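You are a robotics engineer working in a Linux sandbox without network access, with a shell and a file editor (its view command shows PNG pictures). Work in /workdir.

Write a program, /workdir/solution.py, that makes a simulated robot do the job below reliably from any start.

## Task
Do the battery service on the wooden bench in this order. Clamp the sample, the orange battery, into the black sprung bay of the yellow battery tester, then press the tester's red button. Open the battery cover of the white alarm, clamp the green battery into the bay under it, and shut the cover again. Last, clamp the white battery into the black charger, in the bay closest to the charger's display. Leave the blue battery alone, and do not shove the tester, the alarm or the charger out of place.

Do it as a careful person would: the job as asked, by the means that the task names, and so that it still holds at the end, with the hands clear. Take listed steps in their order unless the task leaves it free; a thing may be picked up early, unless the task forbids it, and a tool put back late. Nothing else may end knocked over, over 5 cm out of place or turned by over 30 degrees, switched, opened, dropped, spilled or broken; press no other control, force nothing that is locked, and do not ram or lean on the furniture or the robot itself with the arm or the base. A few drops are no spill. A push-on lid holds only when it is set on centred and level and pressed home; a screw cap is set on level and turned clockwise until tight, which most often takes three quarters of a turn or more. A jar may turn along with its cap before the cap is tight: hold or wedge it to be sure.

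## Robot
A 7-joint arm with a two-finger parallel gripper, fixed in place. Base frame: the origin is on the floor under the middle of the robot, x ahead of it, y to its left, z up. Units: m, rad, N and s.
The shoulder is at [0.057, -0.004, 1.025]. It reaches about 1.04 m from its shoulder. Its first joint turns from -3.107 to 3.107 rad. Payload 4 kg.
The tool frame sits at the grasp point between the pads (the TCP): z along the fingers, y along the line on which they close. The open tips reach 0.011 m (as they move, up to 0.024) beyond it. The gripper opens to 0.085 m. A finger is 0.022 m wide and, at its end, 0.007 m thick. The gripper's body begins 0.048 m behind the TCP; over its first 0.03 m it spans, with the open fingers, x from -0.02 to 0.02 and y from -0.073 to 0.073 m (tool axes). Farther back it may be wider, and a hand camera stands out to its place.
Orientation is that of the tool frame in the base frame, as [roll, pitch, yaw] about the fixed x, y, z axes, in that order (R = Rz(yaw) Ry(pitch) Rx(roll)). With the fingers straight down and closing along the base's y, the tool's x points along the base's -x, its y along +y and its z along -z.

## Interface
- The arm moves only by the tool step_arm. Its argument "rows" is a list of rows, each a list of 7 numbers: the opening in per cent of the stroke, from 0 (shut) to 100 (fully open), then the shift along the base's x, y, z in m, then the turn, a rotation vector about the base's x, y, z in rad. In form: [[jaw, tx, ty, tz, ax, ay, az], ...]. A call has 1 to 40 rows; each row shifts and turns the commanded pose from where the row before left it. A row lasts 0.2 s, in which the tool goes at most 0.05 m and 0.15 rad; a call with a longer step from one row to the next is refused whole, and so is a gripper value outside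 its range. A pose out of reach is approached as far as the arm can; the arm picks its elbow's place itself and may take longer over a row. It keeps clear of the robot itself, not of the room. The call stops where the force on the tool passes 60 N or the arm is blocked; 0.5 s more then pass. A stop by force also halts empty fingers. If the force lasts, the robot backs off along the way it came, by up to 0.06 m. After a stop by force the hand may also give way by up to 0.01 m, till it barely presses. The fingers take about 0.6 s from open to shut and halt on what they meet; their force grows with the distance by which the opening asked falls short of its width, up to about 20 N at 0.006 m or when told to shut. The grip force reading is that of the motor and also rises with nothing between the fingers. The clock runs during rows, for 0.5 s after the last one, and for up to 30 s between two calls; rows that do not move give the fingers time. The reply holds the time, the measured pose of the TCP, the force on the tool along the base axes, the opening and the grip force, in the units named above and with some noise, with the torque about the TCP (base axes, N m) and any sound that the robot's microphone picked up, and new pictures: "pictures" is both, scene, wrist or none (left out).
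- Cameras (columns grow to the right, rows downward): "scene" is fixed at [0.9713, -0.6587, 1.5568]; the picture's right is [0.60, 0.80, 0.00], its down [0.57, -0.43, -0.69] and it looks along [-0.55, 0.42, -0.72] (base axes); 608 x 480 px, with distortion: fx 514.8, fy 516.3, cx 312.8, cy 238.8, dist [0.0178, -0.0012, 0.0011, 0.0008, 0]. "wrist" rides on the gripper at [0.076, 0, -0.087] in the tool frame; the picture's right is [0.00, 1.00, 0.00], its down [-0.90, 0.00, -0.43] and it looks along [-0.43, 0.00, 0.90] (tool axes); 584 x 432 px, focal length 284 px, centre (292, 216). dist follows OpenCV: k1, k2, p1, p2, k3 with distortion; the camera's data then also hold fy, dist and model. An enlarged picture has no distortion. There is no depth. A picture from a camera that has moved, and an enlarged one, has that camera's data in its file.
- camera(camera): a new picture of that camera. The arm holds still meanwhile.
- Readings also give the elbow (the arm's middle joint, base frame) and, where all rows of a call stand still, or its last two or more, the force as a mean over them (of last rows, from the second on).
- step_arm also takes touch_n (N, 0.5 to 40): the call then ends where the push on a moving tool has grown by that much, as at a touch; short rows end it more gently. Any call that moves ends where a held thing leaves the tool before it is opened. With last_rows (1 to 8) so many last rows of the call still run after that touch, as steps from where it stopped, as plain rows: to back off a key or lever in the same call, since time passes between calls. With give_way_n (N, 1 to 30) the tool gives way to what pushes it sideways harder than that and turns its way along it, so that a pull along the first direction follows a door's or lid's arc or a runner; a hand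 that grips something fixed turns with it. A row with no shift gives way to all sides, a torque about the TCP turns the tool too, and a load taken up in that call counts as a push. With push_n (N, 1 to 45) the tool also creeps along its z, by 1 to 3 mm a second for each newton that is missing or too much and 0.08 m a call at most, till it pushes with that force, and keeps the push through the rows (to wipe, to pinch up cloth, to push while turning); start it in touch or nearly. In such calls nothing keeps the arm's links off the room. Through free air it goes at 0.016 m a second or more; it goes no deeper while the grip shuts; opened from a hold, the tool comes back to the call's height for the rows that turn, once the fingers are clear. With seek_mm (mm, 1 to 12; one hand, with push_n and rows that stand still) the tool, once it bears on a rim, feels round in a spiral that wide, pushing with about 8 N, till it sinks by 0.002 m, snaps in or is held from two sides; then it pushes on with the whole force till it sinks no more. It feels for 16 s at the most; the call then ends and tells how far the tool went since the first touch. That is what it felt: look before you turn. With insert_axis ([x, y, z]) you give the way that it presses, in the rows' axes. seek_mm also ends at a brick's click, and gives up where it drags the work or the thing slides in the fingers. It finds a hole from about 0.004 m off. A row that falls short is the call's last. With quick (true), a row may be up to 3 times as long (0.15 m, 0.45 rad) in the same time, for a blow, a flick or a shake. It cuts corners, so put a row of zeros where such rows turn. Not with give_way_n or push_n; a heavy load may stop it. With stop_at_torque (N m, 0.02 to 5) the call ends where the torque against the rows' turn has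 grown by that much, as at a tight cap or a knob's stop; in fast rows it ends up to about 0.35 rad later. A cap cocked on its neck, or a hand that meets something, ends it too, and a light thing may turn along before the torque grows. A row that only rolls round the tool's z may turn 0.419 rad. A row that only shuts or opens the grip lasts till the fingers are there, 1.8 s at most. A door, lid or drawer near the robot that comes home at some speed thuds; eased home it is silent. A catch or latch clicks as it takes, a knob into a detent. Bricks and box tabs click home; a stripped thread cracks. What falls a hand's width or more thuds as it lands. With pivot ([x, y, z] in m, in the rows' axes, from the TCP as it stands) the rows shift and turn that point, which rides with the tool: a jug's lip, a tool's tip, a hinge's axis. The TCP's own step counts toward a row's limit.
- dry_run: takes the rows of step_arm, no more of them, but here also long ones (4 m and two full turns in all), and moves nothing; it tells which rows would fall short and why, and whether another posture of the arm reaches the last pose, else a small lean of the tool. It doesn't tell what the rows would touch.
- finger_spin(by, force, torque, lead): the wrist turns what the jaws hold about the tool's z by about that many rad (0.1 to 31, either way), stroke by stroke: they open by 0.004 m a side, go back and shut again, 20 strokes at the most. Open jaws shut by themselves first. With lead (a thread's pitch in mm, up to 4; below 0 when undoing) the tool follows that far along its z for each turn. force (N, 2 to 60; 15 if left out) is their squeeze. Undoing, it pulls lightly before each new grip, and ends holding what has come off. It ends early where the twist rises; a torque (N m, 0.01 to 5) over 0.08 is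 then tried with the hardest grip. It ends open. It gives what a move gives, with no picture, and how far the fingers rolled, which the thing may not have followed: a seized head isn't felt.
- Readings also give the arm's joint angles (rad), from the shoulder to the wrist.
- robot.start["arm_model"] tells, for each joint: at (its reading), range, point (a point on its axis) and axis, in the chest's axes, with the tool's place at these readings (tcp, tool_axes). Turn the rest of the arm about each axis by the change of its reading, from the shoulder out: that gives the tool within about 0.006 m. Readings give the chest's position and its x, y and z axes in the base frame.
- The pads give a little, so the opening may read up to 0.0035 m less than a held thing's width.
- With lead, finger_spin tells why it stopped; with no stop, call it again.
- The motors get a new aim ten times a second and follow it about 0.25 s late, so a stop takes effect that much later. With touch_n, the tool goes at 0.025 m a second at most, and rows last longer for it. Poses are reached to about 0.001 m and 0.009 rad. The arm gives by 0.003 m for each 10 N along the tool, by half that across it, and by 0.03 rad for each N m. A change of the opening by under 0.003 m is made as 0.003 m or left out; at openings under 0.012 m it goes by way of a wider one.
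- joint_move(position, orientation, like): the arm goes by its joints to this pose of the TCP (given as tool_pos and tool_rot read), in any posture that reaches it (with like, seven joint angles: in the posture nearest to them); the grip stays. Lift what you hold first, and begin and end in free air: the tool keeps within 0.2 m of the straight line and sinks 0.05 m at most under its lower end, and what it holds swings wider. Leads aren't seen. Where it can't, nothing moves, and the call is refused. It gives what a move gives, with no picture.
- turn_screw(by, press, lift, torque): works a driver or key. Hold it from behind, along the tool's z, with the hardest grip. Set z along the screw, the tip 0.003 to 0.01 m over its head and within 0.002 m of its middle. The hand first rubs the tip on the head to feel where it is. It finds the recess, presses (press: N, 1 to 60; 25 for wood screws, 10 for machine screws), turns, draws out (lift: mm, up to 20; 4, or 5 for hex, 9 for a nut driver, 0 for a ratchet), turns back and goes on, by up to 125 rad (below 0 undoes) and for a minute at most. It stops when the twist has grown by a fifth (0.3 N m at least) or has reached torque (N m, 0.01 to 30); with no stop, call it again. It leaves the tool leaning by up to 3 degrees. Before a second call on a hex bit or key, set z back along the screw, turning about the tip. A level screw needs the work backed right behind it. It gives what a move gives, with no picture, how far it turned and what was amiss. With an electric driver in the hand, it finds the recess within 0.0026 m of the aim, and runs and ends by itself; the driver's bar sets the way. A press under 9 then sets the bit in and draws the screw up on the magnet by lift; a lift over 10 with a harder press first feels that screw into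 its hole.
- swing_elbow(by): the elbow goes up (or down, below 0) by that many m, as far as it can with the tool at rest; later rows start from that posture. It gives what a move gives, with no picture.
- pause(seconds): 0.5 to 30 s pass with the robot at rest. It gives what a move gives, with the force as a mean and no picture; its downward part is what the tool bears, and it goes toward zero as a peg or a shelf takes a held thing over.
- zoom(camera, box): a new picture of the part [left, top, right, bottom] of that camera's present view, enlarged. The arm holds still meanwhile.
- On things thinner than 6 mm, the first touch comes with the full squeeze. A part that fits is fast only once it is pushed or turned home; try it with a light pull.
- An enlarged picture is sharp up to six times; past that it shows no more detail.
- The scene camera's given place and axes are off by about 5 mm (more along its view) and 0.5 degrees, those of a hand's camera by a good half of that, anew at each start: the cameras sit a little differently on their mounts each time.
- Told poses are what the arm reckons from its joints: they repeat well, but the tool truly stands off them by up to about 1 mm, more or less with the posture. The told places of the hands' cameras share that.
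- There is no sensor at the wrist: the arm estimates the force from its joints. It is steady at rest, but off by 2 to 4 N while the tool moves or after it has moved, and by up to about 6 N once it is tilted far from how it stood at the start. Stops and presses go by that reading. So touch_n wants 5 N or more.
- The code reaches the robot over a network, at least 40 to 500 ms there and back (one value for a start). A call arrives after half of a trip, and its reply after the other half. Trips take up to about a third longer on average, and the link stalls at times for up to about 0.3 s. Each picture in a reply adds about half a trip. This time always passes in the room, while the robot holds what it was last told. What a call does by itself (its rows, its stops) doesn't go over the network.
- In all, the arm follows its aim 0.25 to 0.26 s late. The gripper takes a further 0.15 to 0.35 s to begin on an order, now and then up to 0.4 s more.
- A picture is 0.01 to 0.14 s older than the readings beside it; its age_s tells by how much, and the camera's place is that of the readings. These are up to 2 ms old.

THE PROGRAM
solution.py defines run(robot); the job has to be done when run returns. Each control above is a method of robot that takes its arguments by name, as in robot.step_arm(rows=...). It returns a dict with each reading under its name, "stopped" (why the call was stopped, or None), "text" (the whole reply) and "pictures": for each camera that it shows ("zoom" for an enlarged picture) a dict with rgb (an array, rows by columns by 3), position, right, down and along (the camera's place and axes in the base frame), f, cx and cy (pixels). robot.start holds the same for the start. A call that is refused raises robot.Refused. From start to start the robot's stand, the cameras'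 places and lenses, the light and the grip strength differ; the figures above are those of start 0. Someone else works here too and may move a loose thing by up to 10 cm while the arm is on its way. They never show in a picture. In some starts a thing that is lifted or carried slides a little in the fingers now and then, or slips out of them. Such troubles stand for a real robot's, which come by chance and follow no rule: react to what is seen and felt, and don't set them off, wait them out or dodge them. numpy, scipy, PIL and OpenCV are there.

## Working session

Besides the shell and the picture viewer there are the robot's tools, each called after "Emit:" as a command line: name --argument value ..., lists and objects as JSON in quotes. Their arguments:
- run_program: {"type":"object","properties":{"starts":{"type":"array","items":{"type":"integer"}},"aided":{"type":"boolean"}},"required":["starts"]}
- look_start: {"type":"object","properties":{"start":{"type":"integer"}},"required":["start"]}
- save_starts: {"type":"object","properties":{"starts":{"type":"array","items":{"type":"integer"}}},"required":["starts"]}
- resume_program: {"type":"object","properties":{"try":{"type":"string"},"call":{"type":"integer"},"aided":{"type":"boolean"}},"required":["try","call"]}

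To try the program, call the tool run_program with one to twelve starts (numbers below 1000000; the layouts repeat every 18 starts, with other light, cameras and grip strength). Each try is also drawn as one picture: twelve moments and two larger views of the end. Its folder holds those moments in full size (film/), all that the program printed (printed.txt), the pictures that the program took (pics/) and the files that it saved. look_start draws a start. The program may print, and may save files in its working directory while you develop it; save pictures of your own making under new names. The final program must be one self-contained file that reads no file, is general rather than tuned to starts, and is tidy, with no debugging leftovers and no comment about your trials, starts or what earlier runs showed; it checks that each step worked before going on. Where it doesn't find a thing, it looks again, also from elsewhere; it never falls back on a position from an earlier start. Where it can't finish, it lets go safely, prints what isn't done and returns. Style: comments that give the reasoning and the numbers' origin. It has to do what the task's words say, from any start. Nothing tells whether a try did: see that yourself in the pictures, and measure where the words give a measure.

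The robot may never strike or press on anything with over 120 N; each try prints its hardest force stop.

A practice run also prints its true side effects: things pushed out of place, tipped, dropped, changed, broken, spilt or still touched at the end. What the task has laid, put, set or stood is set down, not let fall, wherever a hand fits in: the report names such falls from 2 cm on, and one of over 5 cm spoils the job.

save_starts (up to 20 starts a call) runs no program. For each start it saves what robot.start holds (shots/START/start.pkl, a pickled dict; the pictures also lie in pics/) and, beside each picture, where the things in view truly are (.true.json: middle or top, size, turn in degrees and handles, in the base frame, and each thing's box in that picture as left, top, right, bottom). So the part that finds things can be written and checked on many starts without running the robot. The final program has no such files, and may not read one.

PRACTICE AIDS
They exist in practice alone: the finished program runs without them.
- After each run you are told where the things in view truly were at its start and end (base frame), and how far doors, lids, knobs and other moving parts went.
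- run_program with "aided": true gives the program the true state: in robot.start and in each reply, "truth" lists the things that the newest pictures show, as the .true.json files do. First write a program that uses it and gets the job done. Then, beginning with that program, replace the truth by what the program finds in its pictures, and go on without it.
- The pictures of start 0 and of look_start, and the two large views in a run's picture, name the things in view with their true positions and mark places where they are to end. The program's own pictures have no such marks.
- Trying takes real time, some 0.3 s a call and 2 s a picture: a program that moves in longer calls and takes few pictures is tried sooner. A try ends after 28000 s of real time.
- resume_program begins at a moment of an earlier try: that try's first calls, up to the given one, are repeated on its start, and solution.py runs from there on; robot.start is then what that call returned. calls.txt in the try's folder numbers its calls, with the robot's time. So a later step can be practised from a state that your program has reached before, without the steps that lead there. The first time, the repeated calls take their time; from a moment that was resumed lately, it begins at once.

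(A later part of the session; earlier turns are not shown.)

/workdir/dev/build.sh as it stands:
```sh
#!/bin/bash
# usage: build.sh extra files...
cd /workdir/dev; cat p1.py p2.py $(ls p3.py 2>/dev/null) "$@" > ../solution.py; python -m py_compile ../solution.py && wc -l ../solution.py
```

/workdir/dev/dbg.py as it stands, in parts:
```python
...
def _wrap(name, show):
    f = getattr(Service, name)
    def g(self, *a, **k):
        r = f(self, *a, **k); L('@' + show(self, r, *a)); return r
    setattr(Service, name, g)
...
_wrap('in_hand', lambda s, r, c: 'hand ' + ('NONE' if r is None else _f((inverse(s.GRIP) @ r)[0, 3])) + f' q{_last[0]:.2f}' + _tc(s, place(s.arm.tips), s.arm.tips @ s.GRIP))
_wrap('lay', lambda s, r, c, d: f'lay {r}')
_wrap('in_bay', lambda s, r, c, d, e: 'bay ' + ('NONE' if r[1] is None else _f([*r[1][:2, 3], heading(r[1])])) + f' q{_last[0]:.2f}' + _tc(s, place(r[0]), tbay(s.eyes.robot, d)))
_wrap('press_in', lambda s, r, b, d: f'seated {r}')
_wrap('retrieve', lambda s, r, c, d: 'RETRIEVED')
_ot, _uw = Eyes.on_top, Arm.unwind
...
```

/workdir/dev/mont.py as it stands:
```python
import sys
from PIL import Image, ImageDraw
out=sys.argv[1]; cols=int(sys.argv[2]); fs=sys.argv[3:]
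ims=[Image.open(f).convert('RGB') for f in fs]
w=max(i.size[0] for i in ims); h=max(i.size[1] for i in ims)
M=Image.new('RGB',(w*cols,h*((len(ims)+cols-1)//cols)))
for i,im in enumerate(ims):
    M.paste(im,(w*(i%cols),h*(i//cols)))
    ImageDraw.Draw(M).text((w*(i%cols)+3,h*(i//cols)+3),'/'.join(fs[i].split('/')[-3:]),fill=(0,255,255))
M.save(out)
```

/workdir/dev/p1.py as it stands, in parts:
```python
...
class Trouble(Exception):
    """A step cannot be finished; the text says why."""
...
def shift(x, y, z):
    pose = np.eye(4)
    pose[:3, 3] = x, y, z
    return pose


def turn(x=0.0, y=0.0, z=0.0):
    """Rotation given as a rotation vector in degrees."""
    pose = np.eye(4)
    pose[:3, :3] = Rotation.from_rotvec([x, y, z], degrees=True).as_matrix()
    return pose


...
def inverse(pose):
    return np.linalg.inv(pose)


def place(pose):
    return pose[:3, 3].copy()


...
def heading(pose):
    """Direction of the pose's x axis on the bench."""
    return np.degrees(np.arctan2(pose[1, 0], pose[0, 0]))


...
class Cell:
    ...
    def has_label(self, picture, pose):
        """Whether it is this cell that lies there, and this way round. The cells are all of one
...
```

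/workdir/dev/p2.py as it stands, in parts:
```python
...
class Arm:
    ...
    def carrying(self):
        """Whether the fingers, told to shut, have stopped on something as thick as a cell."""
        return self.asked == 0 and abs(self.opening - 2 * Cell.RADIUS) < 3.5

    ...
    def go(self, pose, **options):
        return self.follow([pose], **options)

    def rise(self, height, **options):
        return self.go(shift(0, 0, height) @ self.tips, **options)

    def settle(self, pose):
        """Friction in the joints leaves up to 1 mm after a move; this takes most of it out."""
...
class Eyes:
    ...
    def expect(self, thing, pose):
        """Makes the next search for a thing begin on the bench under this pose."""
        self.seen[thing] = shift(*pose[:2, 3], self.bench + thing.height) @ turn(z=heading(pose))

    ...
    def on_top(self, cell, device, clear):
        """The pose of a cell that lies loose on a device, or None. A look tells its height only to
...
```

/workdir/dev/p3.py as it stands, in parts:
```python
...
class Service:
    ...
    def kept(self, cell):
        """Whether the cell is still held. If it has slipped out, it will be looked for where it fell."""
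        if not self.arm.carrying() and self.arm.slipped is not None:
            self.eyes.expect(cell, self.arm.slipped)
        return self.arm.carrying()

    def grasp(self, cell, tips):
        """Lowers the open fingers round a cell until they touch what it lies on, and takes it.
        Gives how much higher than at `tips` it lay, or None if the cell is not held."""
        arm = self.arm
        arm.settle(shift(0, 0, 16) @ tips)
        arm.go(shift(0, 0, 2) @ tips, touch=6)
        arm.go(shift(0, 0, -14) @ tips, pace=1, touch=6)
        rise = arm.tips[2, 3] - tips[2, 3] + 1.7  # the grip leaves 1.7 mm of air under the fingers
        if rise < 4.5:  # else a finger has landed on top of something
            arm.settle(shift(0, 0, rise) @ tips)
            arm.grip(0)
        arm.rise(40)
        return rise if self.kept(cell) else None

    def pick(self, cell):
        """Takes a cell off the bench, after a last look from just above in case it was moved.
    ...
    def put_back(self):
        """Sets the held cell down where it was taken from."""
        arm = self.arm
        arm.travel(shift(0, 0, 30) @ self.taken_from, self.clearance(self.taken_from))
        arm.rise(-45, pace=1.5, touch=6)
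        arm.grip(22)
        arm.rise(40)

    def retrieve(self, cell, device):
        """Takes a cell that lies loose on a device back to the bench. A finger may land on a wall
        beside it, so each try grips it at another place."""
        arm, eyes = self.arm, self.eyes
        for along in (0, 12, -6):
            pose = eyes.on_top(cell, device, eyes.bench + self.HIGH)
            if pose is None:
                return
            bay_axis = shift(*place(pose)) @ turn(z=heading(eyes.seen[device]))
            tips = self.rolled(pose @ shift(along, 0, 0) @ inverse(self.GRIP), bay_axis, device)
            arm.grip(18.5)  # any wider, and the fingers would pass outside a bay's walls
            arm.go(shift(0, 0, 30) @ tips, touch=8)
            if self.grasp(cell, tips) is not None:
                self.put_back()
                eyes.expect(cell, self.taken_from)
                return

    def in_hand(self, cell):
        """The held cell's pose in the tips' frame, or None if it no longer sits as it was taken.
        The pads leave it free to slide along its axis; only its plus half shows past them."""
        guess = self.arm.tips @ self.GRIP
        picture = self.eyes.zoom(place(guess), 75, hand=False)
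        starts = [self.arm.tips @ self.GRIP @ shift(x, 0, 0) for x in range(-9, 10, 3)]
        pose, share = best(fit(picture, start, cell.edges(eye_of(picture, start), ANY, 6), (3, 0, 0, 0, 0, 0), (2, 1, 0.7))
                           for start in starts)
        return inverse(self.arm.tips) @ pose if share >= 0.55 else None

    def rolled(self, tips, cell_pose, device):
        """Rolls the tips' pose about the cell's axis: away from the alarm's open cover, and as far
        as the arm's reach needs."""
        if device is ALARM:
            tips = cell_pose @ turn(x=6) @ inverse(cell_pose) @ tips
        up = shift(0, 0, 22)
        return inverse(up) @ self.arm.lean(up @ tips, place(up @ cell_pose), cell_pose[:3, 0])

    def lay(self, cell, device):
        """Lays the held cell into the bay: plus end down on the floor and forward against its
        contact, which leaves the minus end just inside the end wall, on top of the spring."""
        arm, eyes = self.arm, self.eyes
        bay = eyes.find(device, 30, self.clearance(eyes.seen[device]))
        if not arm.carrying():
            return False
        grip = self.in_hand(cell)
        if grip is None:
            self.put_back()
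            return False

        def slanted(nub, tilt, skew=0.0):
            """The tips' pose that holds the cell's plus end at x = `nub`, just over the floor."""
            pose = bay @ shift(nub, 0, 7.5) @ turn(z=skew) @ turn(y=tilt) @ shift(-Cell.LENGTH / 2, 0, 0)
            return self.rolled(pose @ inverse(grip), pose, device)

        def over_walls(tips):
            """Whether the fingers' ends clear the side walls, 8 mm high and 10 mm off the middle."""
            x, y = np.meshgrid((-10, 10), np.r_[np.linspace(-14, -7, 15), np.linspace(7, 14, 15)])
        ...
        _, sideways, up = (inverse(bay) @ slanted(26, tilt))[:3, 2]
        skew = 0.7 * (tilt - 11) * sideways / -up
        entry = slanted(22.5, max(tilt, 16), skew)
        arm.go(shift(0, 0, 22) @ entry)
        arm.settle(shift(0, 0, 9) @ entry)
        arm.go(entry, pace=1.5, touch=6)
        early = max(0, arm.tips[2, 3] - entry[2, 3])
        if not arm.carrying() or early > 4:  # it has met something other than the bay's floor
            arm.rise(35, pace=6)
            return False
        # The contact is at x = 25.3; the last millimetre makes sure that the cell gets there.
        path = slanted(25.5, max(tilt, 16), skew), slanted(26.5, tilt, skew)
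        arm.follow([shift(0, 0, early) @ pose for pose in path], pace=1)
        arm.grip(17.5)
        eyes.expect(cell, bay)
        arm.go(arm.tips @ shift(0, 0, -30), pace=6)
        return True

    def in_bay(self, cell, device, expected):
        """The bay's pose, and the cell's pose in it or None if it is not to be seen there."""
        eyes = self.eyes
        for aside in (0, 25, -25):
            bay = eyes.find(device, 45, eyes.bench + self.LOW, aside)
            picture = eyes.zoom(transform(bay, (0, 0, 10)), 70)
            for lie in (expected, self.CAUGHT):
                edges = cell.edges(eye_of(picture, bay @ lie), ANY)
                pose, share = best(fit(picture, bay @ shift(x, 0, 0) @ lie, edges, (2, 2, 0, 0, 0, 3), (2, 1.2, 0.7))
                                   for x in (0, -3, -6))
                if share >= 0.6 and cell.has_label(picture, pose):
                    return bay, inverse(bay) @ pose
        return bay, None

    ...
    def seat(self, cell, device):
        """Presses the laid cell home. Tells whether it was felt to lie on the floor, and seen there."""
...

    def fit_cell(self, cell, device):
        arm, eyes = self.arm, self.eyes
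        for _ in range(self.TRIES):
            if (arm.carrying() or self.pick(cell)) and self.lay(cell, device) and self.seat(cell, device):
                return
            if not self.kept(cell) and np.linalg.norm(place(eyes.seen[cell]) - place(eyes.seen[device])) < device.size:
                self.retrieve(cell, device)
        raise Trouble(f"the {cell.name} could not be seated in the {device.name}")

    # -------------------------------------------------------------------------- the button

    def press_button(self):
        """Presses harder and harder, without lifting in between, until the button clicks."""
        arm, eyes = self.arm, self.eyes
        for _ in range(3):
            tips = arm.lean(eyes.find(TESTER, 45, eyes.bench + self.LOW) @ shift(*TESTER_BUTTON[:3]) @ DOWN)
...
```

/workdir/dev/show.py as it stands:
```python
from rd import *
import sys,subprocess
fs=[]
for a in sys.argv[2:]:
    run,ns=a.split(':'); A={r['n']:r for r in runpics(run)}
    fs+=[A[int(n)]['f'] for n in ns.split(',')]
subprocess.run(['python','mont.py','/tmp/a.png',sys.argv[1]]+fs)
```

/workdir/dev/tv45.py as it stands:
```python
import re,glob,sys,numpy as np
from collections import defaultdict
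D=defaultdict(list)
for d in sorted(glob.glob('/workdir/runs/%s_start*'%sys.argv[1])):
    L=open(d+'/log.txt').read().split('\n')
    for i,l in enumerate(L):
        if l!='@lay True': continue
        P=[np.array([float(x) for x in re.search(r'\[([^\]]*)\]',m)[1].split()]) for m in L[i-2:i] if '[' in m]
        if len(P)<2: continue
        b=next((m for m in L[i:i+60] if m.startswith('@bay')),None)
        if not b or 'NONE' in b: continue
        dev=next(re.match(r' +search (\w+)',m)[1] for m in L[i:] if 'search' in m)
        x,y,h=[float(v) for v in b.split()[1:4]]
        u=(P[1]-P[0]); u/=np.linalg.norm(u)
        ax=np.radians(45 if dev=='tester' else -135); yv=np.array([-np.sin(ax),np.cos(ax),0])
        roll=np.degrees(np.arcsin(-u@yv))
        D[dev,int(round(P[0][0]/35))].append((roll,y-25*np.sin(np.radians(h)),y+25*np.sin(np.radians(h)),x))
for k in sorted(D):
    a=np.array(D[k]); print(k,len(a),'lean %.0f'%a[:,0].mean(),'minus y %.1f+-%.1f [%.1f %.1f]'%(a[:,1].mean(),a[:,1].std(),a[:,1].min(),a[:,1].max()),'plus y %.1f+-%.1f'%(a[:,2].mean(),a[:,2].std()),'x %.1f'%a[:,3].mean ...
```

Emit:
run_program --starts '[39,42,45,48,51,54,57,60]' --aided true

```text
start 39: the program crashed; ended at 501 s after 221 calls; force stops 0; side effects: none; picture: runs/028_start39/film.png
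truly, at the start (base frame, m): rechargeable battery middle [0.52, -0.272, 0.857], turned 135.0 degrees; battery tester bay top [0.553, -0.072, 0.866], turned 45.0 degrees; battery tester test button middle [0.598, -0.081, 0.868], slid to -0.0 (shut 0.0, open 0.002); alarm battery cover middle [0.458, -0.522, 0.882], turned to -0.0 degrees (shut 0.0, open 105.0); rechargeable battery middle [0.364, -0.329, 0.857], turned -45.0 degrees; alarm battery bay top [0.457, -0.52, 0.862], turned -135.0 degrees; rechargeable battery middle [0.442, -0.195, 0.857], turned 135.0 degrees; charger front bay top [0.75, -0.445, 0.87], turned -135.0 degrees; rechargeable battery middle [0.35, -0.244, 0.857], turned 135.0 degrees; alarm test button middle [0.405, -0.5, 0.884], slid to -0.0 (shut 0.0, open 0.002); carbon monoxide alarm middle [0.437, -0.5, 0.866], turned -135.0 degrees
truly, at the end (base frame, m): rechargeable battery middle [0.52, -0.272, 0.857], turned 135.0 degrees; battery tester bay top [0.553, -0.072, 0.866], turned 45.0 degrees; battery tester test button middle [0.598, -0.081, 0.868], slid to -0.0 (shut 0.0, open 0.002); alarm battery cover middle [0.458, -0.522, 0.882], turned to -0.0 degrees (shut 0.0, open 105.0); rechargeable battery middle [0.364, -0.329, 0.857], turned -45.0 degrees; alarm battery bay top [0.457, -0.52, 0.862], turned -135.0 degrees; rechargeable battery middle [0.75, -0.45, 0.883], turned 141.0 degrees; charger front bay top [0.749, -0.449, 0.87], turned -132.0 degrees; battery tester middle [0.567, -0.087, 0.863], turned 45.0 degrees; battery tester bay spring middle [0.535, -0.09, 0.872], slid to -0.0 (shut 0.0, open 0.002); blusher brush middle [0.714, -0.134, 0.863], turned 50.0 degrees; foundation brush middle [0.757, -0.177,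 0.86], turned 50.0 degrees; rechargeable battery middle [0.35, -0.244, 0.857], turned 135.0 degrees; nail buffer middle [0.884, 0.021, 0.861], turned 37.0 degrees; comb middle [0.926, -0.049, 0.852], turned 48.0 degrees; brush washer middle [0.868, -0.323, 0.898], turned -135.0 degrees
truly, parts that move: battery tester test button slides from 0 (shut) to 2 (open) mm: -0 at the start, -0 to -0 on the way, -0 at the end; alarm battery cover turns from 0 (shut) to 105 (open) degrees: -0 at the start, -0 to -0 on the way, -0 at the end; alarm test button slides from 0 (shut) to 2 (open) mm: -0 at the start, -0 to -0 on the way, -0 at the end; battery tester bay spring slides from 0 (shut) to 2 (open) mm: -0 at the start, -0 to -0 on the way, -0 at the end; brush washer ribbed disc turns from 0 (shut) to 360 (open) degrees: -0 at the start, -0 to -0 on the way, -0 at the end; electric toothbrush power button slides from 0 (shut) to 2 (open) mm: -0 at the start, -0 to -0 on the way, -0 at the end; brush washer power button slides from 0 (shut) to 2 (open) mm: -0 at the start, -0 to -0 on the way, -0 at the end; charger front bay spring slides from 0 (shut) to 2 (open) mm: -0 at the start, -0 to 0.4 on the way, -0 at the end
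Traceback (most recent call last):
  File "solution.py", line 1274, in run
    if s.pick(WHITE_CELL) and s.lay(WHITE_CELL, CHARGER):
       ~~~~~~^^^^^^^^^^^^
  File "solution.py", line 1234, in g
    r = f(self, *a, **k); L('@' + show(self, r, *a)); return r
  File "solution.py", line 851, in pick
    pose = eyes.find(cell, 45, eyes.bench + self.HIGH)
  File "solution.py", line 765, in find
    raise Trouble(f"the {thing.name} is never where it was just seen")
<run_path>.Trouble: the white battery is never where it was just seen

start 42: the program crashed; ended at 458 s after 212 calls; force stops 0; side effects: none; picture: runs/028_start42/film.png
truly, at the start (base frame, m): rechargeable battery middle [0.519, -0.273, 0.857], turned 135.0 degrees; battery tester bay top [0.553, -0.072, 0.866], turned 45.0 degrees; battery tester test button middle [0.598, -0.081, 0.868], slid to -0.0 (shut 0.0, open 0.002); alarm battery cover middle [0.458, -0.522, 0.882], turned to -0.0 degrees (shut 0.0, open 105.0); rechargeable battery middle [0.364, -0.329, 0.857], turned -45.0 degrees; alarm battery bay top [0.457, -0.521, 0.862], turned -135.0 degrees; rechargeable battery middle [0.442, -0.195, 0.857], turned 135.0 degrees; charger front bay top [0.749, -0.446, 0.87], turned -135.0 degrees; rechargeable battery middle [0.35, -0.244, 0.857], turned 135.0 degrees; battery tester middle [0.567, -0.087, 0.863], turned 45.0 degrees
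truly, at the end (base frame, m): rechargeable battery middle [0.519, -0.273, 0.857], turned 135.0 degrees; battery tester bay top [0.553, -0.072, 0.866], turned 45.0 degrees; battery tester test button middle [0.598, -0.081, 0.868], slid to -0.0 (shut 0.0, open 0.002); alarm battery cover middle [0.458, -0.522, 0.882], turned to -0.0 degrees (shut 0.0, open 105.0); rechargeable battery middle [0.364, -0.329, 0.857], turned -45.0 degrees; alarm battery bay top [0.457, -0.521, 0.862], turned -135.0 degrees; rechargeable battery middle [0.75, -0.453, 0.881], turned 138.0 degrees; charger front bay top [0.749, -0.451, 0.87], turned -134.0 degrees
truly, parts that move: battery tester test button slides from 0 (shut) to 2 (open) mm: -0 at the start, -0 to -0 on the way, -0 at the end; alarm battery cover turns from 0 (shut) to 105 (open) degrees: -0 at the start, -0 to -0 on the way, -0 at the end; battery tester bay spring slides from 0 (shut) to 2 (open) mm: -0 at the start, -0 to -0 on the way, -0 at the end; alarm test button slides from 0 (shut) to 2 (open) mm: -0 at the start, -0 to -0 on the way, -0 at the end; charger front bay spring slides from 0 (shut) to 2 (open) mm: -0 at the start, -0 to 1.8 on the way, 1.8 at the end; electric toothbrush power button slides from 0 (shut) to 2 (open) mm: -0 at the start, -0 to -0 on the way, -0 at the end; brush washer power button slides from 0 (shut) to 2 (open) mm: -0 at the start, -0 to -0 on the way, -0 at the end; charger rear bay spring slides from 0 (shut) to 2 (open) mm: -0 at the start, -0 to -0 on the way, -0 at the end
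Traceback (most recent call last):
  File "solution.py", line 1276, in run
    s.fit_cell(WHITE_CELL, CHARGER); s.withdraw()
    ~~~~~~~~~~^^^^^^^^^^^^^^^^^^^^^
  File "solution.py", line 1027, in fit_cell
    if (arm.carrying() or self.pick(cell)) and self.lay(cell, device) and self.seat(cell, device):
                          ~~~~~~~~~^^^^^^
  File "solution.py", line 1234, in g
    r = f(self, *a, **k); L('@' + show(self, r, *a)); return r
  File "solution.py", line 851, in pick
    pose = eyes.find(cell, 45, eyes.bench + self.HIGH)
  File "solution.py", line 762, in find
    self.survey([thing])
    ~~~~~~~~~~~^^^^^^^^^
  File "solution.py", line 744, in survey
    raise Trouble("not found: " + ", ".join(thing.name for thing in things))
<run_path>.Trouble: not found: white battery

start 45: the program ran to its end; ended at 363 s after 181 calls; force stops 0; side effects: none; picture: runs/028_start45/film.png
truly, at the start (base frame, m): rechargeable battery middle [0.413, -0.237, 0.857], turned 135.0 degrees; battery tester bay top [0.447, -0.037, 0.866], turned 45.0 degrees; battery tester test button middle [0.492, -0.045, 0.868], slid to -0.0 (shut 0.0, open 0.002); alarm battery cover middle [0.352, -0.487, 0.882], turned to -0.0 degrees (shut 0.0, open 105.0); rechargeable battery middle [0.258, -0.293, 0.857], turned -45.0 degrees; alarm battery bay top [0.351, -0.485, 0.862], turned -135.0 degrees; rechargeable battery middle [0.336, -0.159, 0.857], turned 135.0 degrees; charger front bay top [0.643, -0.41, 0.87], turned -135.0 degrees; battery tester bay spring middle [0.429, -0.055, 0.872], slid to -0.0 (shut 0.0, open 0.002); battery tester middle [0.461, -0.051, 0.863], turned 45.0 degrees; blusher brush middle [0.608, -0.099, 0.863], turned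 50.0 degrees; foundation brush middle [0.651, -0.141, 0.86], turned 50.0 degrees; nail buffer middle [0.778, 0.057, 0.861], turned 37.0 degrees; rechargeable battery middle [0.244, -0.209, 0.857], turned 135.0 degrees; comb middle [0.82, -0.014, 0.852], turned 48.0 degrees
truly, at the end (base frame, m): rechargeable battery middle [0.413, -0.237, 0.857], turned 135.0 degrees; alarm battery cover middle [0.352, -0.487, 0.882], turned to -0.0 degrees (shut 0.0, open 105.0); rechargeable battery middle [0.258, -0.293, 0.857], turned -45.0 degrees; alarm battery bay top [0.351, -0.485, 0.862], turned -135.0 degrees; rechargeable battery middle [0.64, -0.413, 0.877], turned 138.0 degrees; charger front bay top [0.64, -0.412, 0.87], turned -132.0 degrees; charger rear bay spring middle [0.683, -0.416, 0.876], slid to -0.0 (shut 0.0, open 0.002); battery charger middle [0.643, -0.415, 0.865], turned -132.0 degrees; brush washer ribbed disc middle [0.771, -0.297, 0.894], turned to -0.0 degrees (shut 0.0, open 360.0); toothbrush head middle [0.55, -0.543, 1.05], turned -135.0 degrees; brush washer power button middle [0.722, -0.248, 0.89], slid to -0.0 (shut 0.0, open 0.002); brush washer middle [0.762, -0.288, 0.898], turned -135.0 degrees; electric toothbrush middle [0.552, -0.544, 0.937], turned -135.0 degrees; battery charger cord middle [0.762, -0.492, 0.86]; battery charger plug middle [0.833, -0.529, 0.921], turned -135.0 degrees; toothbrush charger middle [0.552, -0.544, 0.866], turned -135.0 degrees
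truly, parts that move: battery tester test button slides from 0 (shut) to 2 (open) mm: -0 at the start, -0 to -0 on the way, -0 at the end; alarm battery cover turns from 0 (shut) to 105 (open) degrees: -0 at the start, -0 to -0 on the way, -0 at the end; battery tester bay spring slides from 0 (shut) to 2 (open) mm: -0 at the start, -0 to -0 on the way, -0 at the end; brush washer power button slides from 0 (shut) to 2 (open) mm: -0 at the start, -0 to -0 on the way, -0 at the end; charger front bay spring slides from 0 (shut) to 2 (open) mm: -0 at the start, -0 to 2.2 on the way, 1.5 at the end; alarm test button slides from 0 (shut) to 2 (open) mm: -0 at the start, -0 to -0 on the way, -0 at the end; charger rear bay spring slides from 0 (shut) to 2 (open) mm: -0 at the start, -0 to -0 on the way, -0 at the end; brush washer ribbed disc turns from 0 (shut) to 360 (open) degrees: -0 at the start, -0 to -0 on the way, -0 at the end

start 48: the program ran to its end; ended at 352 s after 180 calls; force stops 0; side effects: none; picture: runs/028_start48/film.png
truly, at the start (base frame, m): rechargeable battery middle [0.449, -0.273, 0.857], turned 135.0 degrees; battery tester bay top [0.482, -0.072, 0.866], turned 45.0 degrees; battery tester test button middle [0.527, -0.081, 0.868], slid to -0.0 (shut 0.0, open 0.002); alarm battery cover middle [0.388, -0.522, 0.882], turned to -0.0 degrees (shut 0.0, open 105.0); rechargeable battery middle [0.294, -0.329, 0.857], turned -45.0 degrees; alarm battery bay top [0.386, -0.521, 0.862], turned -135.0 degrees; rechargeable battery middle [0.371, -0.195, 0.857], turned 135.0 degrees; charger front bay top [0.679, -0.446, 0.87], turned -135.0 degrees; rechargeable battery middle [0.279, -0.244, 0.857], turned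 135.0 degrees; alarm test button middle [0.334, -0.5, 0.884], slid to -0.0 (shut 0.0, open 0.002); carbon monoxide alarm middle [0.366, -0.5, 0.866], turned -135.0 degrees
truly, at the end (base frame, m): rechargeable battery middle [0.449, -0.273, 0.857], turned 135.0 degrees; battery tester bay top [0.482, -0.072, 0.866], turned 45.0 degrees; battery tester test button middle [0.527, -0.081, 0.868], slid to -0.0 (shut 0.0, open 0.002); alarm battery cover middle [0.388, -0.522, 0.882], turned to -0.0 degrees (shut 0.0, open 105.0); rechargeable battery middle [0.294, -0.329, 0.857], turned -45.0 degrees; alarm battery bay top [0.386, -0.521, 0.862], turned -135.0 degrees; rechargeable battery middle [0.675, -0.45, 0.877], turned 136.0 degrees; charger front bay top [0.675, -0.449, 0.87], turned -133.0 degrees; charger rear bay spring middle [0.718, -0.454, 0.876], slid to -0.0 (shut 0.0, open 0.002); battery charger middle [0.679, -0.453, 0.865], turned -133.0 degrees; toothbrush head middle [0.585, -0.578, 1.05], turned -135.0 degrees; brush washer ribbed disc middle [0.806, -0.333, 0.894], turned to -0.0 degrees (shut 0.0, open 360.0); brush washer power button middle [0.757, -0.284, 0.89], slid to -0.0 (shut 0.0, open 0.002); brush washer middle [0.797, -0.324, 0.898], turned -135.0 degrees; electric toothbrush middle [0.587, -0.58, 0.937], turned -135.0 degrees; battery charger cord middle [0.797, -0.529, 0.86]
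truly, parts that move: battery tester test button slides from 0 (shut) to 2 (open) mm: -0 at the start, -0 to -0 on the way, -0 at the end; alarm battery cover turns from 0 (shut) to 105 (open) degrees: -0 at the start, -0 to -0 on the way, -0 at the end; alarm test button slides from 0 (shut) to 2 (open) mm: -0 at the start, -0 to -0 on the way, -0 at the end; battery tester bay spring slides from 0 (shut) to 2 (open) mm: -0 at the start, -0 to -0 on the way, -0 at the end; brush washer power button slides from 0 (shut) to 2 (open) mm: -0 at the start, -0 to -0 on the way, -0 at the end; charger front bay spring slides from 0 (shut) to 2 (open) mm: -0 at the start, -0 to 1.6 on the way, 1.5 at the end; charger rear bay spring slides from 0 (shut) to 2 (open) mm: -0 at the start, -0 to -0 on the way, -0 at the end; brush washer ribbed disc turns from 0 (shut) to 360 (open) degrees: -0 at the start, -0 to -0 on the way, -0 at the end

start 51: the program ran to its end; ended at 386 s after 185 calls; force stops 0; side effects: none; picture: runs/028_start51/film.png
truly, at the start (base frame, m): rechargeable battery middle [0.449, -0.273, 0.857], turned 135.0 degrees; battery tester bay top [0.482, -0.072, 0.866], turned 45.0 degrees; battery tester test button middle [0.527, -0.081, 0.868], slid to -0.0 (shut 0.0, open 0.002); alarm battery cover middle [0.388, -0.522, 0.882], turned to -0.0 degrees (shut 0.0, open 105.0); rechargeable battery middle [0.294, -0.329, 0.857], turned -45.0 degrees; alarm battery bay top [0.386, -0.521, 0.862], turned -135.0 degrees; rechargeable battery middle [0.371, -0.195, 0.857], turned 135.0 degrees; charger front bay top [0.679, -0.446, 0.87], turned -135.0 degrees; rechargeable battery middle [0.279, -0.244, 0.857], turned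 135.0 degrees; alarm test button middle [0.334, -0.5, 0.884], slid to -0.0 (shut 0.0, open 0.002); carbon monoxide alarm middle [0.366, -0.5, 0.866], turned -135.0 degrees
truly, at the end (base frame, m): rechargeable battery middle [0.449, -0.273, 0.857], turned 135.0 degrees; battery tester bay top [0.482, -0.072, 0.866], turned 45.0 degrees; battery tester test button middle [0.527, -0.081, 0.868], slid to -0.0 (shut 0.0, open 0.002); alarm battery cover middle [0.388, -0.522, 0.882], turned to -0.0 degrees (shut 0.0, open 105.0); rechargeable battery middle [0.294, -0.329, 0.857], turned -45.0 degrees; alarm battery bay top [0.386, -0.521, 0.862], turned -135.0 degrees; rechargeable battery middle [0.679, -0.453, 0.877], turned 134.0 degrees; charger front bay top [0.679, -0.453, 0.87], turned -136.0 degrees; charger front bay spring middle [0.698, -0.434, 0.876], slid to 0.0014 (shut 0.0, open 0.002); charger rear bay spring middle [0.722, -0.46, 0.876], slid to -0.0 (shut 0.0, open 0.002); battery charger middle [0.682, -0.456, 0.865], turned -136.0 degrees; brush washer ribbed disc middle [0.806, -0.333, 0.894], turned to -0.0 degrees (shut 0.0, open 360.0); brush washer power button middle [0.757, -0.284, 0.89], slid to -0.0 (shut 0.0, open 0.002); brush washer middle [0.797, -0.324, 0.898], turned -135.0 degrees; toothbrush head middle [0.585, -0.578, 1.05], turned -135.0 degrees; electric toothbrush power button middle [0.576, -0.569, 0.957], slid to -0.0 (shut 0.0, open 0.002)
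truly, parts that move: battery tester test button slides from 0 (shut) to 2 (open) mm: -0 at the start, -0 to -0 on the way, -0 at the end; alarm battery cover turns from 0 (shut) to 105 (open) degrees: -0 at the start, -0 to -0 on the way, -0 at the end; alarm test button slides from 0 (shut) to 2 (open) mm: -0 at the start, -0 to -0 on the way, -0 at the end; battery tester bay spring slides from 0 (shut) to 2 (open) mm: -0 at the start, -0 to -0 on the way, -0 at the end; brush washer power button slides from 0 (shut) to 2 (open) mm: -0 at the start, -0 to -0 on the way, -0 at the end; charger front bay spring slides from 0 (shut) to 2 (open) mm: -0 at the start, -0 to 1.5 on the way, 1.4 at the end; brush washer ribbed disc turns from 0 (shut) to 360 (open) degrees: -0 at the start, -0 to -0 on the way, -0 at the end; electric toothbrush power button slides from 0 (shut) to 2 (open) mm: -0 at the start, -0 to -0 on the way, -0 at the end

start 54: the program ran to its end; ended at 396 s after 174 calls; force stops 0; side effects: none; picture: runs/028_start54/film.png
truly, at the start (base frame, m): rechargeable battery middle [0.519, -0.273, 0.857], turned 135.0 degrees; battery tester bay top [0.553, -0.072, 0.866], turned 45.0 degrees; battery tester test button middle [0.598, -0.081, 0.868], slid to -0.0 (shut 0.0, open 0.002); alarm battery cover middle [0.458, -0.522, 0.882], turned to -0.0 degrees (shut 0.0, open 105.0); rechargeable battery middle [0.364, -0.329, 0.857], turned -45.0 degrees; alarm battery bay top [0.457, -0.521, 0.862], turned -135.0 degrees; rechargeable battery middle [0.442, -0.195, 0.857], turned 135.0 degrees; charger front bay top [0.749, -0.446, 0.87], turned -135.0 degrees; rechargeable battery middle [0.35, -0.244, 0.857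], turned 135.0 degrees; alarm test button middle [0.405, -0.5, 0.884], slid to -0.0 (shut 0.0, open 0.002); carbon monoxide alarm middle [0.437, -0.5, 0.866], turned -135.0 degrees; battery tester middle [0.567, -0.087, 0.863], turned 45.0 degrees; toothbrush head middle [0.656, -0.578, 1.05], turned -135.0 degrees; electric toothbrush power button middle [0.646, -0.569, 0.957], slid to -0.0 (shut 0.0, open 0.002)
truly, at the end (base frame, m): rechargeable battery middle [0.519, -0.273, 0.857], turned 135.0 degrees; battery tester bay top [0.553, -0.072, 0.866], turned 45.0 degrees; battery tester test button middle [0.598, -0.081, 0.868], slid to -0.0 (shut 0.0, open 0.002); rechargeable battery middle [0.364, -0.329, 0.857], turned -45.0 degrees; rechargeable battery middle [0.742, -0.455, 0.877], turned 140.0 degrees; charger front bay top [0.742, -0.454, 0.87], turned -130.0 degrees; charger rear bay spring middle [0.785, -0.457, 0.876], slid to -0.0 (shut 0.0, open 0.002); battery charger middle [0.745, -0.457, 0.865], turned -130.0 degrees; toothbrush head middle [0.656, -0.578, 1.05], turned -135.0 degrees; brush washer ribbed disc middle [0.877, -0.333, 0.894], turned to -0.0 degrees (shut 0.0, open 360.0); electric toothbrush power button middle [0.646, -0.569, 0.957], slid to -0.0 (shut 0.0, open 0.002); brush washer power button middle [0.828, -0.284, 0.89], slid to -0.0 (shut 0.0, open 0.002); brush washer middle [0.868, -0.324, 0.898], turned -135.0 degrees; electric toothbrush middle [0.657, -0.58, 0.937], turned -135.0 degrees; battery charger cord middle [0.867, -0.53, 0.861]; toothbrush charger middle [0.657, -0.58, 0.866], turned -135.0 degrees
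truly, parts that move: battery tester test button slides from 0 (shut) to 2 (open) mm: -0 at the start, -0 to -0 on the way, -0 at the end; alarm battery cover turns from 0 (shut) to 105 (open) degrees: -0 at the start, -0 to -0 on the way, -0 at the end; alarm test button slides from 0 (shut) to 2 (open) mm: -0 at the start, -0 to -0 on the way, -0 at the end; electric toothbrush power button slides from 0 (shut) to 2 (open) mm: -0 at the start, -0 to -0 on the way, -0 at the end; battery tester bay spring slides from 0 (shut) to 2 (open) mm: -0 at the start, -0 to -0 on the way, -0 at the end; brush washer power button slides from 0 (shut) to 2 (open) mm: -0 at the start, -0 to -0 on the way, -0 at the end; brush washer ribbed disc turns from 0 (shut) to 360 (open) degrees: -0 at the start, -0 to -0 on the way, -0 at the end; charger front bay spring slides from 0 (shut) to 2 (open) mm: -0 at the start, -0 to 1.5 on the way, 1.4 at the end

start 57: the program ran to its end; ended at 377 s after 181 calls; force stops 0; side effects: none; picture: runs/028_start57/film.png
truly, at the start (base frame, m): rechargeable battery middle [0.52, -0.272, 0.857], turned 135.0 degrees; battery tester bay top [0.553, -0.072, 0.866], turned 45.0 degrees; battery tester test button middle [0.598, -0.081, 0.868], slid to -0.0 (shut 0.0, open 0.002); alarm battery cover middle [0.458, -0.522, 0.882], turned to -0.0 degrees (shut 0.0, open 105.0); rechargeable battery middle [0.364, -0.329, 0.857], turned -45.0 degrees; alarm battery bay top [0.457, -0.52, 0.862], turned -135.0 degrees; rechargeable battery middle [0.442, -0.195, 0.857], turned 135.0 degrees; charger front bay top [0.75, -0.445, 0.87], turned -135.0 degrees; rechargeable battery middle [0.35, -0.244, 0.857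], turned 135.0 degrees; battery tester middle [0.567, -0.087, 0.863], turned 45.0 degrees; blusher brush middle [0.714, -0.134, 0.863], turned 50.0 degrees; alarm test button middle [0.405, -0.5, 0.884], slid to -0.0 (shut 0.0, open 0.002)
truly, at the end (base frame, m): rechargeable battery middle [0.52, -0.272, 0.857], turned 135.0 degrees; battery tester bay top [0.553, -0.072, 0.866], turned 45.0 degrees; battery tester test button middle [0.598, -0.081, 0.868], slid to -0.0 (shut 0.0, open 0.002); alarm battery cover middle [0.458, -0.522, 0.882], turned to -0.0 degrees (shut 0.0, open 105.0); rechargeable battery middle [0.364, -0.329, 0.857], turned -45.0 degrees; alarm battery bay top [0.457, -0.52, 0.862], turned -135.0 degrees; rechargeable battery middle [0.745, -0.452, 0.877], turned 136.0 degrees; charger front bay top [0.746, -0.452, 0.87], turned -133.0 degrees; charger rear bay spring middle [0.789, -0.457, 0.876], slid to -0.0 (shut 0.0, open 0.002); battery charger middle [0.749, -0.455, 0.865], turned -133.0 degrees; toothbrush head middle [0.656, -0.578, 1.05], turned -135.0 degrees; brush washer ribbed disc middle [0.877, -0.332, 0.894], turned to -0.0 degrees (shut 0.0, open 360.0); electric toothbrush power button middle [0.647, -0.569, 0.957], slid to -0.0 (shut 0.0, open 0.002); brush washer power button middle [0.828, -0.284, 0.89], slid to -0.0 (shut 0.0, open 0.002); brush washer middle [0.868, -0.323, 0.898], turned -135.0 degrees; electric toothbrush middle [0.658, -0.58, 0.937], turned -135.0 degrees
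truly, parts that move: battery tester test button slides from 0 (shut) to 2 (open) mm: -0 at the start, -0 to -0 on the way, -0 at the end; alarm battery cover turns from 0 (shut) to 105 (open) degrees: -0 at the start, -0 to -0 on the way, -0 at the end; alarm test button slides from 0 (shut) to 2 (open) mm: -0 at the start, -0 to -0 on the way, -0 at the end; battery tester bay spring slides from 0 (shut) to 2 (open) mm: -0 at the start, -0 to -0 on the way, -0 at the end; brush washer power button slides from 0 (shut) to 2 (open) mm: -0 at the start, -0 to -0 on the way, -0 at the end; charger front bay spring slides from 0 (shut) to 2 (open) mm: -0 at the start, -0 to 1.5 on the way, 1.5 at the end; electric toothbrush power button slides from 0 (shut) to 2 (open) mm: -0 at the start, -0 to -0 on the way, -0 at the end; charger rear bay spring slides from 0 (shut) to 2 (open) mm: -0 at the start, -0 to -0 on the way, -0 at the end

start 60: the program ran to its end; ended at 342 s after 180 calls; force stops 0; side effects: none; picture: runs/028_start60/film.png
truly, at the start (base frame, m): rechargeable battery middle [0.519, -0.273, 0.857], turned 135.0 degrees; battery tester bay top [0.553, -0.072, 0.866], turned 45.0 degrees; battery tester test button middle [0.598, -0.081, 0.868], slid to -0.0 (shut 0.0, open 0.002); alarm battery cover middle [0.458, -0.522, 0.882], turned to -0.0 degrees (shut 0.0, open 105.0); rechargeable battery middle [0.364, -0.329, 0.857], turned -45.0 degrees; alarm battery bay top [0.457, -0.521, 0.862], turned -135.0 degrees; rechargeable battery middle [0.442, -0.195, 0.857], turned 135.0 degrees; charger front bay top [0.749, -0.446, 0.87], turned -135.0 degrees; rechargeable battery middle [0.35, -0.244, 0.857], turned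 135.0 degrees; alarm test button middle [0.405, -0.5, 0.884], slid to -0.0 (shut 0.0, open 0.002); carbon monoxide alarm middle [0.437, -0.5, 0.866], turned -135.0 degrees; battery tester middle [0.567, -0.087, 0.863], turned 45.0 degrees; toothbrush head middle [0.656, -0.578, 1.05], turned -135.0 degrees; electric toothbrush power button middle [0.646, -0.569, 0.957], slid to -0.0 (shut 0.0, open 0.002); electric toothbrush middle [0.657, -0.58, 0.937], turned -135.0 degrees; blusher brush middle [0.714, -0.134, 0.863], turned 50.0 degrees
truly, at the end (base frame, m): rechargeable battery middle [0.519, -0.273, 0.857], turned 135.0 degrees; battery tester bay top [0.553, -0.072, 0.866], turned 45.0 degrees; battery tester test button middle [0.598, -0.081, 0.868], slid to -0.0 (shut 0.0, open 0.002); alarm battery cover middle [0.458, -0.522, 0.882], turned to -0.0 degrees (shut 0.0, open 105.0); alarm battery bay top [0.457, -0.521, 0.862], turned -135.0 degrees; rechargeable battery middle [0.745, -0.453, 0.877], turned 139.0 degrees; charger front bay top [0.745, -0.452, 0.87], turned -131.0 degrees; charger rear bay spring middle [0.788, -0.456, 0.876], slid to -0.0 (shut 0.0, open 0.002); battery charger middle [0.749, -0.455, 0.865], turned -131.0 degrees; toothbrush head middle [0.656, -0.578, 1.05], turned -135.0 degrees; brush washer ribbed disc middle [0.877, -0.333, 0.894], turned to -0.0 degrees (shut 0.0, open 360.0); brush washer power button middle [0.828, -0.284, 0.89], slid to -0.0 (shut 0.0, open 0.002); brush washer middle [0.868, -0.324, 0.898], turned -135.0 degrees; electric toothbrush middle [0.657, -0.58, 0.937], turned -135.0 degrees; battery charger cord middle [0.868, -0.53, 0.86]; toothbrush charger middle [0.657, -0.58, 0.866], turned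 -135.0 degrees
truly, parts that move: battery tester test button slides from 0 (shut) to 2 (open) mm: -0 at the start, -0 to -0 on the way, -0 at the end; alarm battery cover turns from 0 (shut) to 105 (open) degrees: -0 at the start, -0 to -0 on the way, -0 at the end; alarm test button slides from 0 (shut) to 2 (open) mm: -0 at the start, -0 to -0 on the way, -0 at the end; electric toothbrush power button slides from 0 (shut) to 2 (open) mm: -0 at the start, -0 to -0 on the way, -0 at the end; battery tester bay spring slides from 0 (shut) to 2 (open) mm: -0 at the start, -0 to -0 on the way, -0 at the end; brush washer ribbed disc turns from 0 (shut) to 360 (open) degrees: -0 at the start, -0 to -0 on the way, -0 at the end; brush washer power button slides from 0 (shut) to 2 (open) mm: -0 at the start, -0 to -0 on the way, -0 at the end; charger front bay spring slides from 0 (shut) to 2 (open) mm: -0 at the start, -0 to 0.2 on the way, -0 at the end
```

```bash
cd /workdir/dev; python tv45.py 028; for d in ../runs/028_start*; do echo "== ${d##*start} $(grep '^@' $d/log.txt | grep -v 'MOUNT\|UNWIND\|PICK.*True\|lay True\|RETRIEVED\|@hand' | sed 's/^@//; s/ONTOP.*\] \([0-9.]*\) /top /' | tr '\n' ';' | cut -c1-900)"; done
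```

```text
('charger', 18) 2 lean 5 minus y 0.5+-0.3 [0.2 0.8] plus y 0.3+-0.1 x 0.3
('charger', 19) 2 lean 9 minus y 0.0+-0.1 [-0.1 0.1] plus y -0.2+-0.1 x 0.0
('charger', 20) 5 lean 13 minus y 0.3+-0.4 [-0.3 0.8] plus y -0.1+-0.3 x 0.2
('charger', 21) 6 lean 20 minus y -1.1+-0.8 [-2.7 -0.0] plus y -0.5+-1.0 x 0.2
('charger', 22) 6 lean 21 minus y -0.5+-0.4 [-1.1 0.2] plus y -0.8+-0.6 x 0.3
== 39 touch -0.3;bay 0.5 -1.0 -1.1 q0.97 T(1 -1 12 t101);top [-0.0, -0.0, 12.0];touch 7.6;top [-1.0, 0.0, 12.0];touch 3.6;top [-0.0, 4.0, 12.0];touch -1.6;
== 42 touch 0.0;bay 0.2 -0.5 -1.6 q0.95 T(1 -1 12 t101);top [0.0, -1.0, 13.0];touch -0.9;PUTBACK;touch -0.0;bay 0.2 0.4 1.0 q0.94 T(1 1 12 t103);top [0.0, 0.0, 13.0];touch 2.7;top [0.0, 2.0, 12.0];touch 5.3;top [-0.0, 4.0, 12.0];touch 5.7;
== 45 touch -0.3;bay -0.2 -0.2 -0.2 q0.95 T(1 -1 13 t102);top [1.0, 0.0, 14.0];touch -3.3;PUTBACK;touch 0.2;bay 0.2 0.2 0.1 q0.92 T(1 1 12 t101);top [1.0, 1.0, 13.0];touch -5.5;PUTBACK;touch -0.2;bay 0.5 0.6 -0.5 q0.94 T(0 1 12 t102);18N 4.5;18N -0.0;18N -0.9;seated True;bay 0.2 0.9 -0.8 q0.92 T(1 1 7 t90);
== 48 touch -0.8;bay 0.2 0.1 -0.7 q0.95 T(1 1 12 t102);top [0.0, -0.0, 13.0];touch -2.2;PUTBACK;touch -0.0;bay 0.2 -0.5 -0.4 q0.95 T(0 0 12 t101);top [-0.0, -0.0, 13.0];touch -6.8;PUTBACK;touch 0.2;bay 0.3 0.0 -0.3 q0.95 T(1 1 12 t102);18N -0.9;18N -1.1;seated True;bay -0.1 0.2 -0.8 q0.94 T(1 1 7 t90);
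== 51 touch -0.8;bay 0.3 0.4 -0.1 q0.98 T(-0 1 12 t102);top [0.0, 2.0, 13.0];touch -8.6;PUTBACK;touch 0.1;bay 0.3 0.3 -1.1 q0.95 T(-0 0 12 t101);top [0.0, 0.0, 13.0];touch -1.0;PUTBACK;touch -0.3;bay 0.1 0.1 -0.0 q0.98 T(1 -0 12 t103);18N -1.4;18N -1.3;seated True;bay 0.1 0.6 -0.2 q0.98 T(0 0 7 t90);
== 54 touch -0.5;bay 0.1 -0.1 0.8 q0.95 T(1 1 12 t103);top [1.0, -0.0, 12.0];touch -4.2;PUTBACK;touch 0.2;bay 0.4 -1.3 -0.3 q0.95 T(1 -1 12 t101);top [1.0, -1.0, 12.0];touch -2.7;PUTBACK;touch -0.2;bay 0.3 0.1 1.1 q0.94 T(1 1 12 t102);18N -2.1;18N -1.6;seated True;bay 0.5 -1.1 -0.1 q0.80 T(1 1 7 t90);
== 57 touch -1.0;bay 0.2 -0.6 0.1 q0.80 T(0 0 12 t102);top [1.0, -0.0, 12.0];touch -3.2;PUTBACK;touch 0.1;bay 0.3 -1.2 -0.2 q0.95 T(1 -1 12 t101);top [1.0, -0.0, 12.0];touch -6.7;PUTBACK;touch -0.1;bay 0.2 -0.8 0.5 q0.82 T(1 -1 13 t103);18N -1.3;18N -1.6;seated True;bay 0.1 -0.8 -0.0 q0.61 T(1 -1 7 t90);
== 60 touch -0.8;bay 0.3 -0.6 0.2 q0.97 T(0 0 12 t101);top [-1.0, -0.0, 13.0];touch -1.4;PUTBACK;touch 0.1;bay 0.3 -1.6 -0.4 q0.94 T(1 -1 12 t101);top [-0.0, -1.0, 12.0];touch -1.4;PUTBACK;touch -0.1;bay -0.2 -1.8 2.0 q0.97 T(0 -0 12 t102);18N -1.8;18N -1.7;seated True;bay 0.4 -1.2 -0.1 q0.80 T(1 1 7 t90);
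```

```bash
cd /workdir/dev; python - <<'EOF'
s=open('p3.py').read()
def rep(a,b):
    global s
    assert s.count(a)==1,a
    s=s.replace(a,b)
rep('''        arm.settle(shift(0, 0, 16) @ tips)
        arm.go(shift(0, 0, 2) @ tips, touch=6)
''','''        arm.settle(tips @ shift(0, 0, -16))  # along the fingers, so that a leaning hand passes the cell too
        arm.go(tips @ shift(0, 0, -2), touch=6)
''')
rep(s[s.index("    def retrieve"):s.index("    def in_hand")],'''    def retrieve(self, cell, device, along):
        """Takes a cell that lies loose on a device back to the bench, gripping it `along` mm further
        towards its plus end than usual. Tells whether the device is rid of it."""
        arm, eyes = self.arm, self.eyes
        pose = eyes.on_top(cell, device, eyes.bench + self.HIGH)
        if pose is None:
            return True
        bay_axis = shift(*place(pose)) @ turn(z=heading(eyes.seen[device]))
        tips = self.rolled(pose @ shift(along, 0, 0) @ inverse(self.GRIP), bay_axis, device)
        arm.grip(18.5)  # any wider, and the fingers would pass outside a bay's walls
        arm.go(shift(0, 0, 30) @ tips, touch=8)
        if self.grasp(cell, tips) is None:
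            return False
        self.put_back()
        eyes.expect(cell, self.taken_from)
        return True

''')
rep(s[s.index("    def fit_cell"):s.index('        raise Trouble(f"the {cell.name} could not')],'''    def fit_cell(self, cell, device):
        """Brings a cell to its bay and seats it. If it ends up askew on the device, it is taken off
        and brought again; a finger may land on a wall beside it, so each try grips another place."""
        arm, eyes = self.arm, self.eyes
        on_device = False
        for attempt in range(self.TRIES):
            if not on_device and (arm.carrying() or self.pick(cell)):
                self.lay(cell, device)
                on_device = (not self.kept(cell)
                             and np.linalg.norm(place(eyes.seen[cell]) - place(eyes.seen[device])) < device.size)
            if on_device:
                if self.seat(cell, device):
                    return
                on_device = not self.retrieve(cell, device, (0, 12, -6)[attempt % 3])
''')
rep('''        if not arm.carrying():
            return False
        grip = self.in_hand(cell)
        if grip is None:
            self.put_back()
            return False
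''','''        if not arm.carrying():
            return
        grip = self.in_hand(cell)
        if grip is None:
            self.put_back()
            return
''')
rep('''            arm.rise(35, pace=6)
            return False
''','''            arm.rise(35, pace=6)
            return
''')
rep('''        arm.go(arm.tips @ shift(0, 0, -30), pace=6)
        return True
''','''        arm.go(arm.tips @ shift(0, 0, -30), pace=6)
''')
rep("                if share >= 0.6 and cell.has_label(picture, pose):","                if share >= 0.5 and cell.has_label(picture, pose):  # the walls hide and shade part of its outline")
rep("                if share >= 0.5 and cell.has_label(picture, pose):  # the walls hide and shade part of its outline",
    "                if share >= 0.5 and cell.has_label(picture, pose):  # the walls hide part of its outline")
open('p3.py','w').write(s)
s=open('dbg.py').read()
rep("_wrap('retrieve', lambda s, r, c, d: 'RETRIEVED')","_wrap('retrieve', lambda s, r, c, d, a: f'RETRIEVED {r}')")
rep("f'lay {r}'","'lay True'")
open('dbg.py','w').write(s)
EOF
python show.py 2 028_start57:$(grep -B8 "^@bay" ../runs/028_start57/log.txt | grep "zoom<in_bay" | tail -2 | cut -d' ' -f1 | paste -sd,); ./build.sh dbg.py emu4.py
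```

```text
1320 ../solution.py
```

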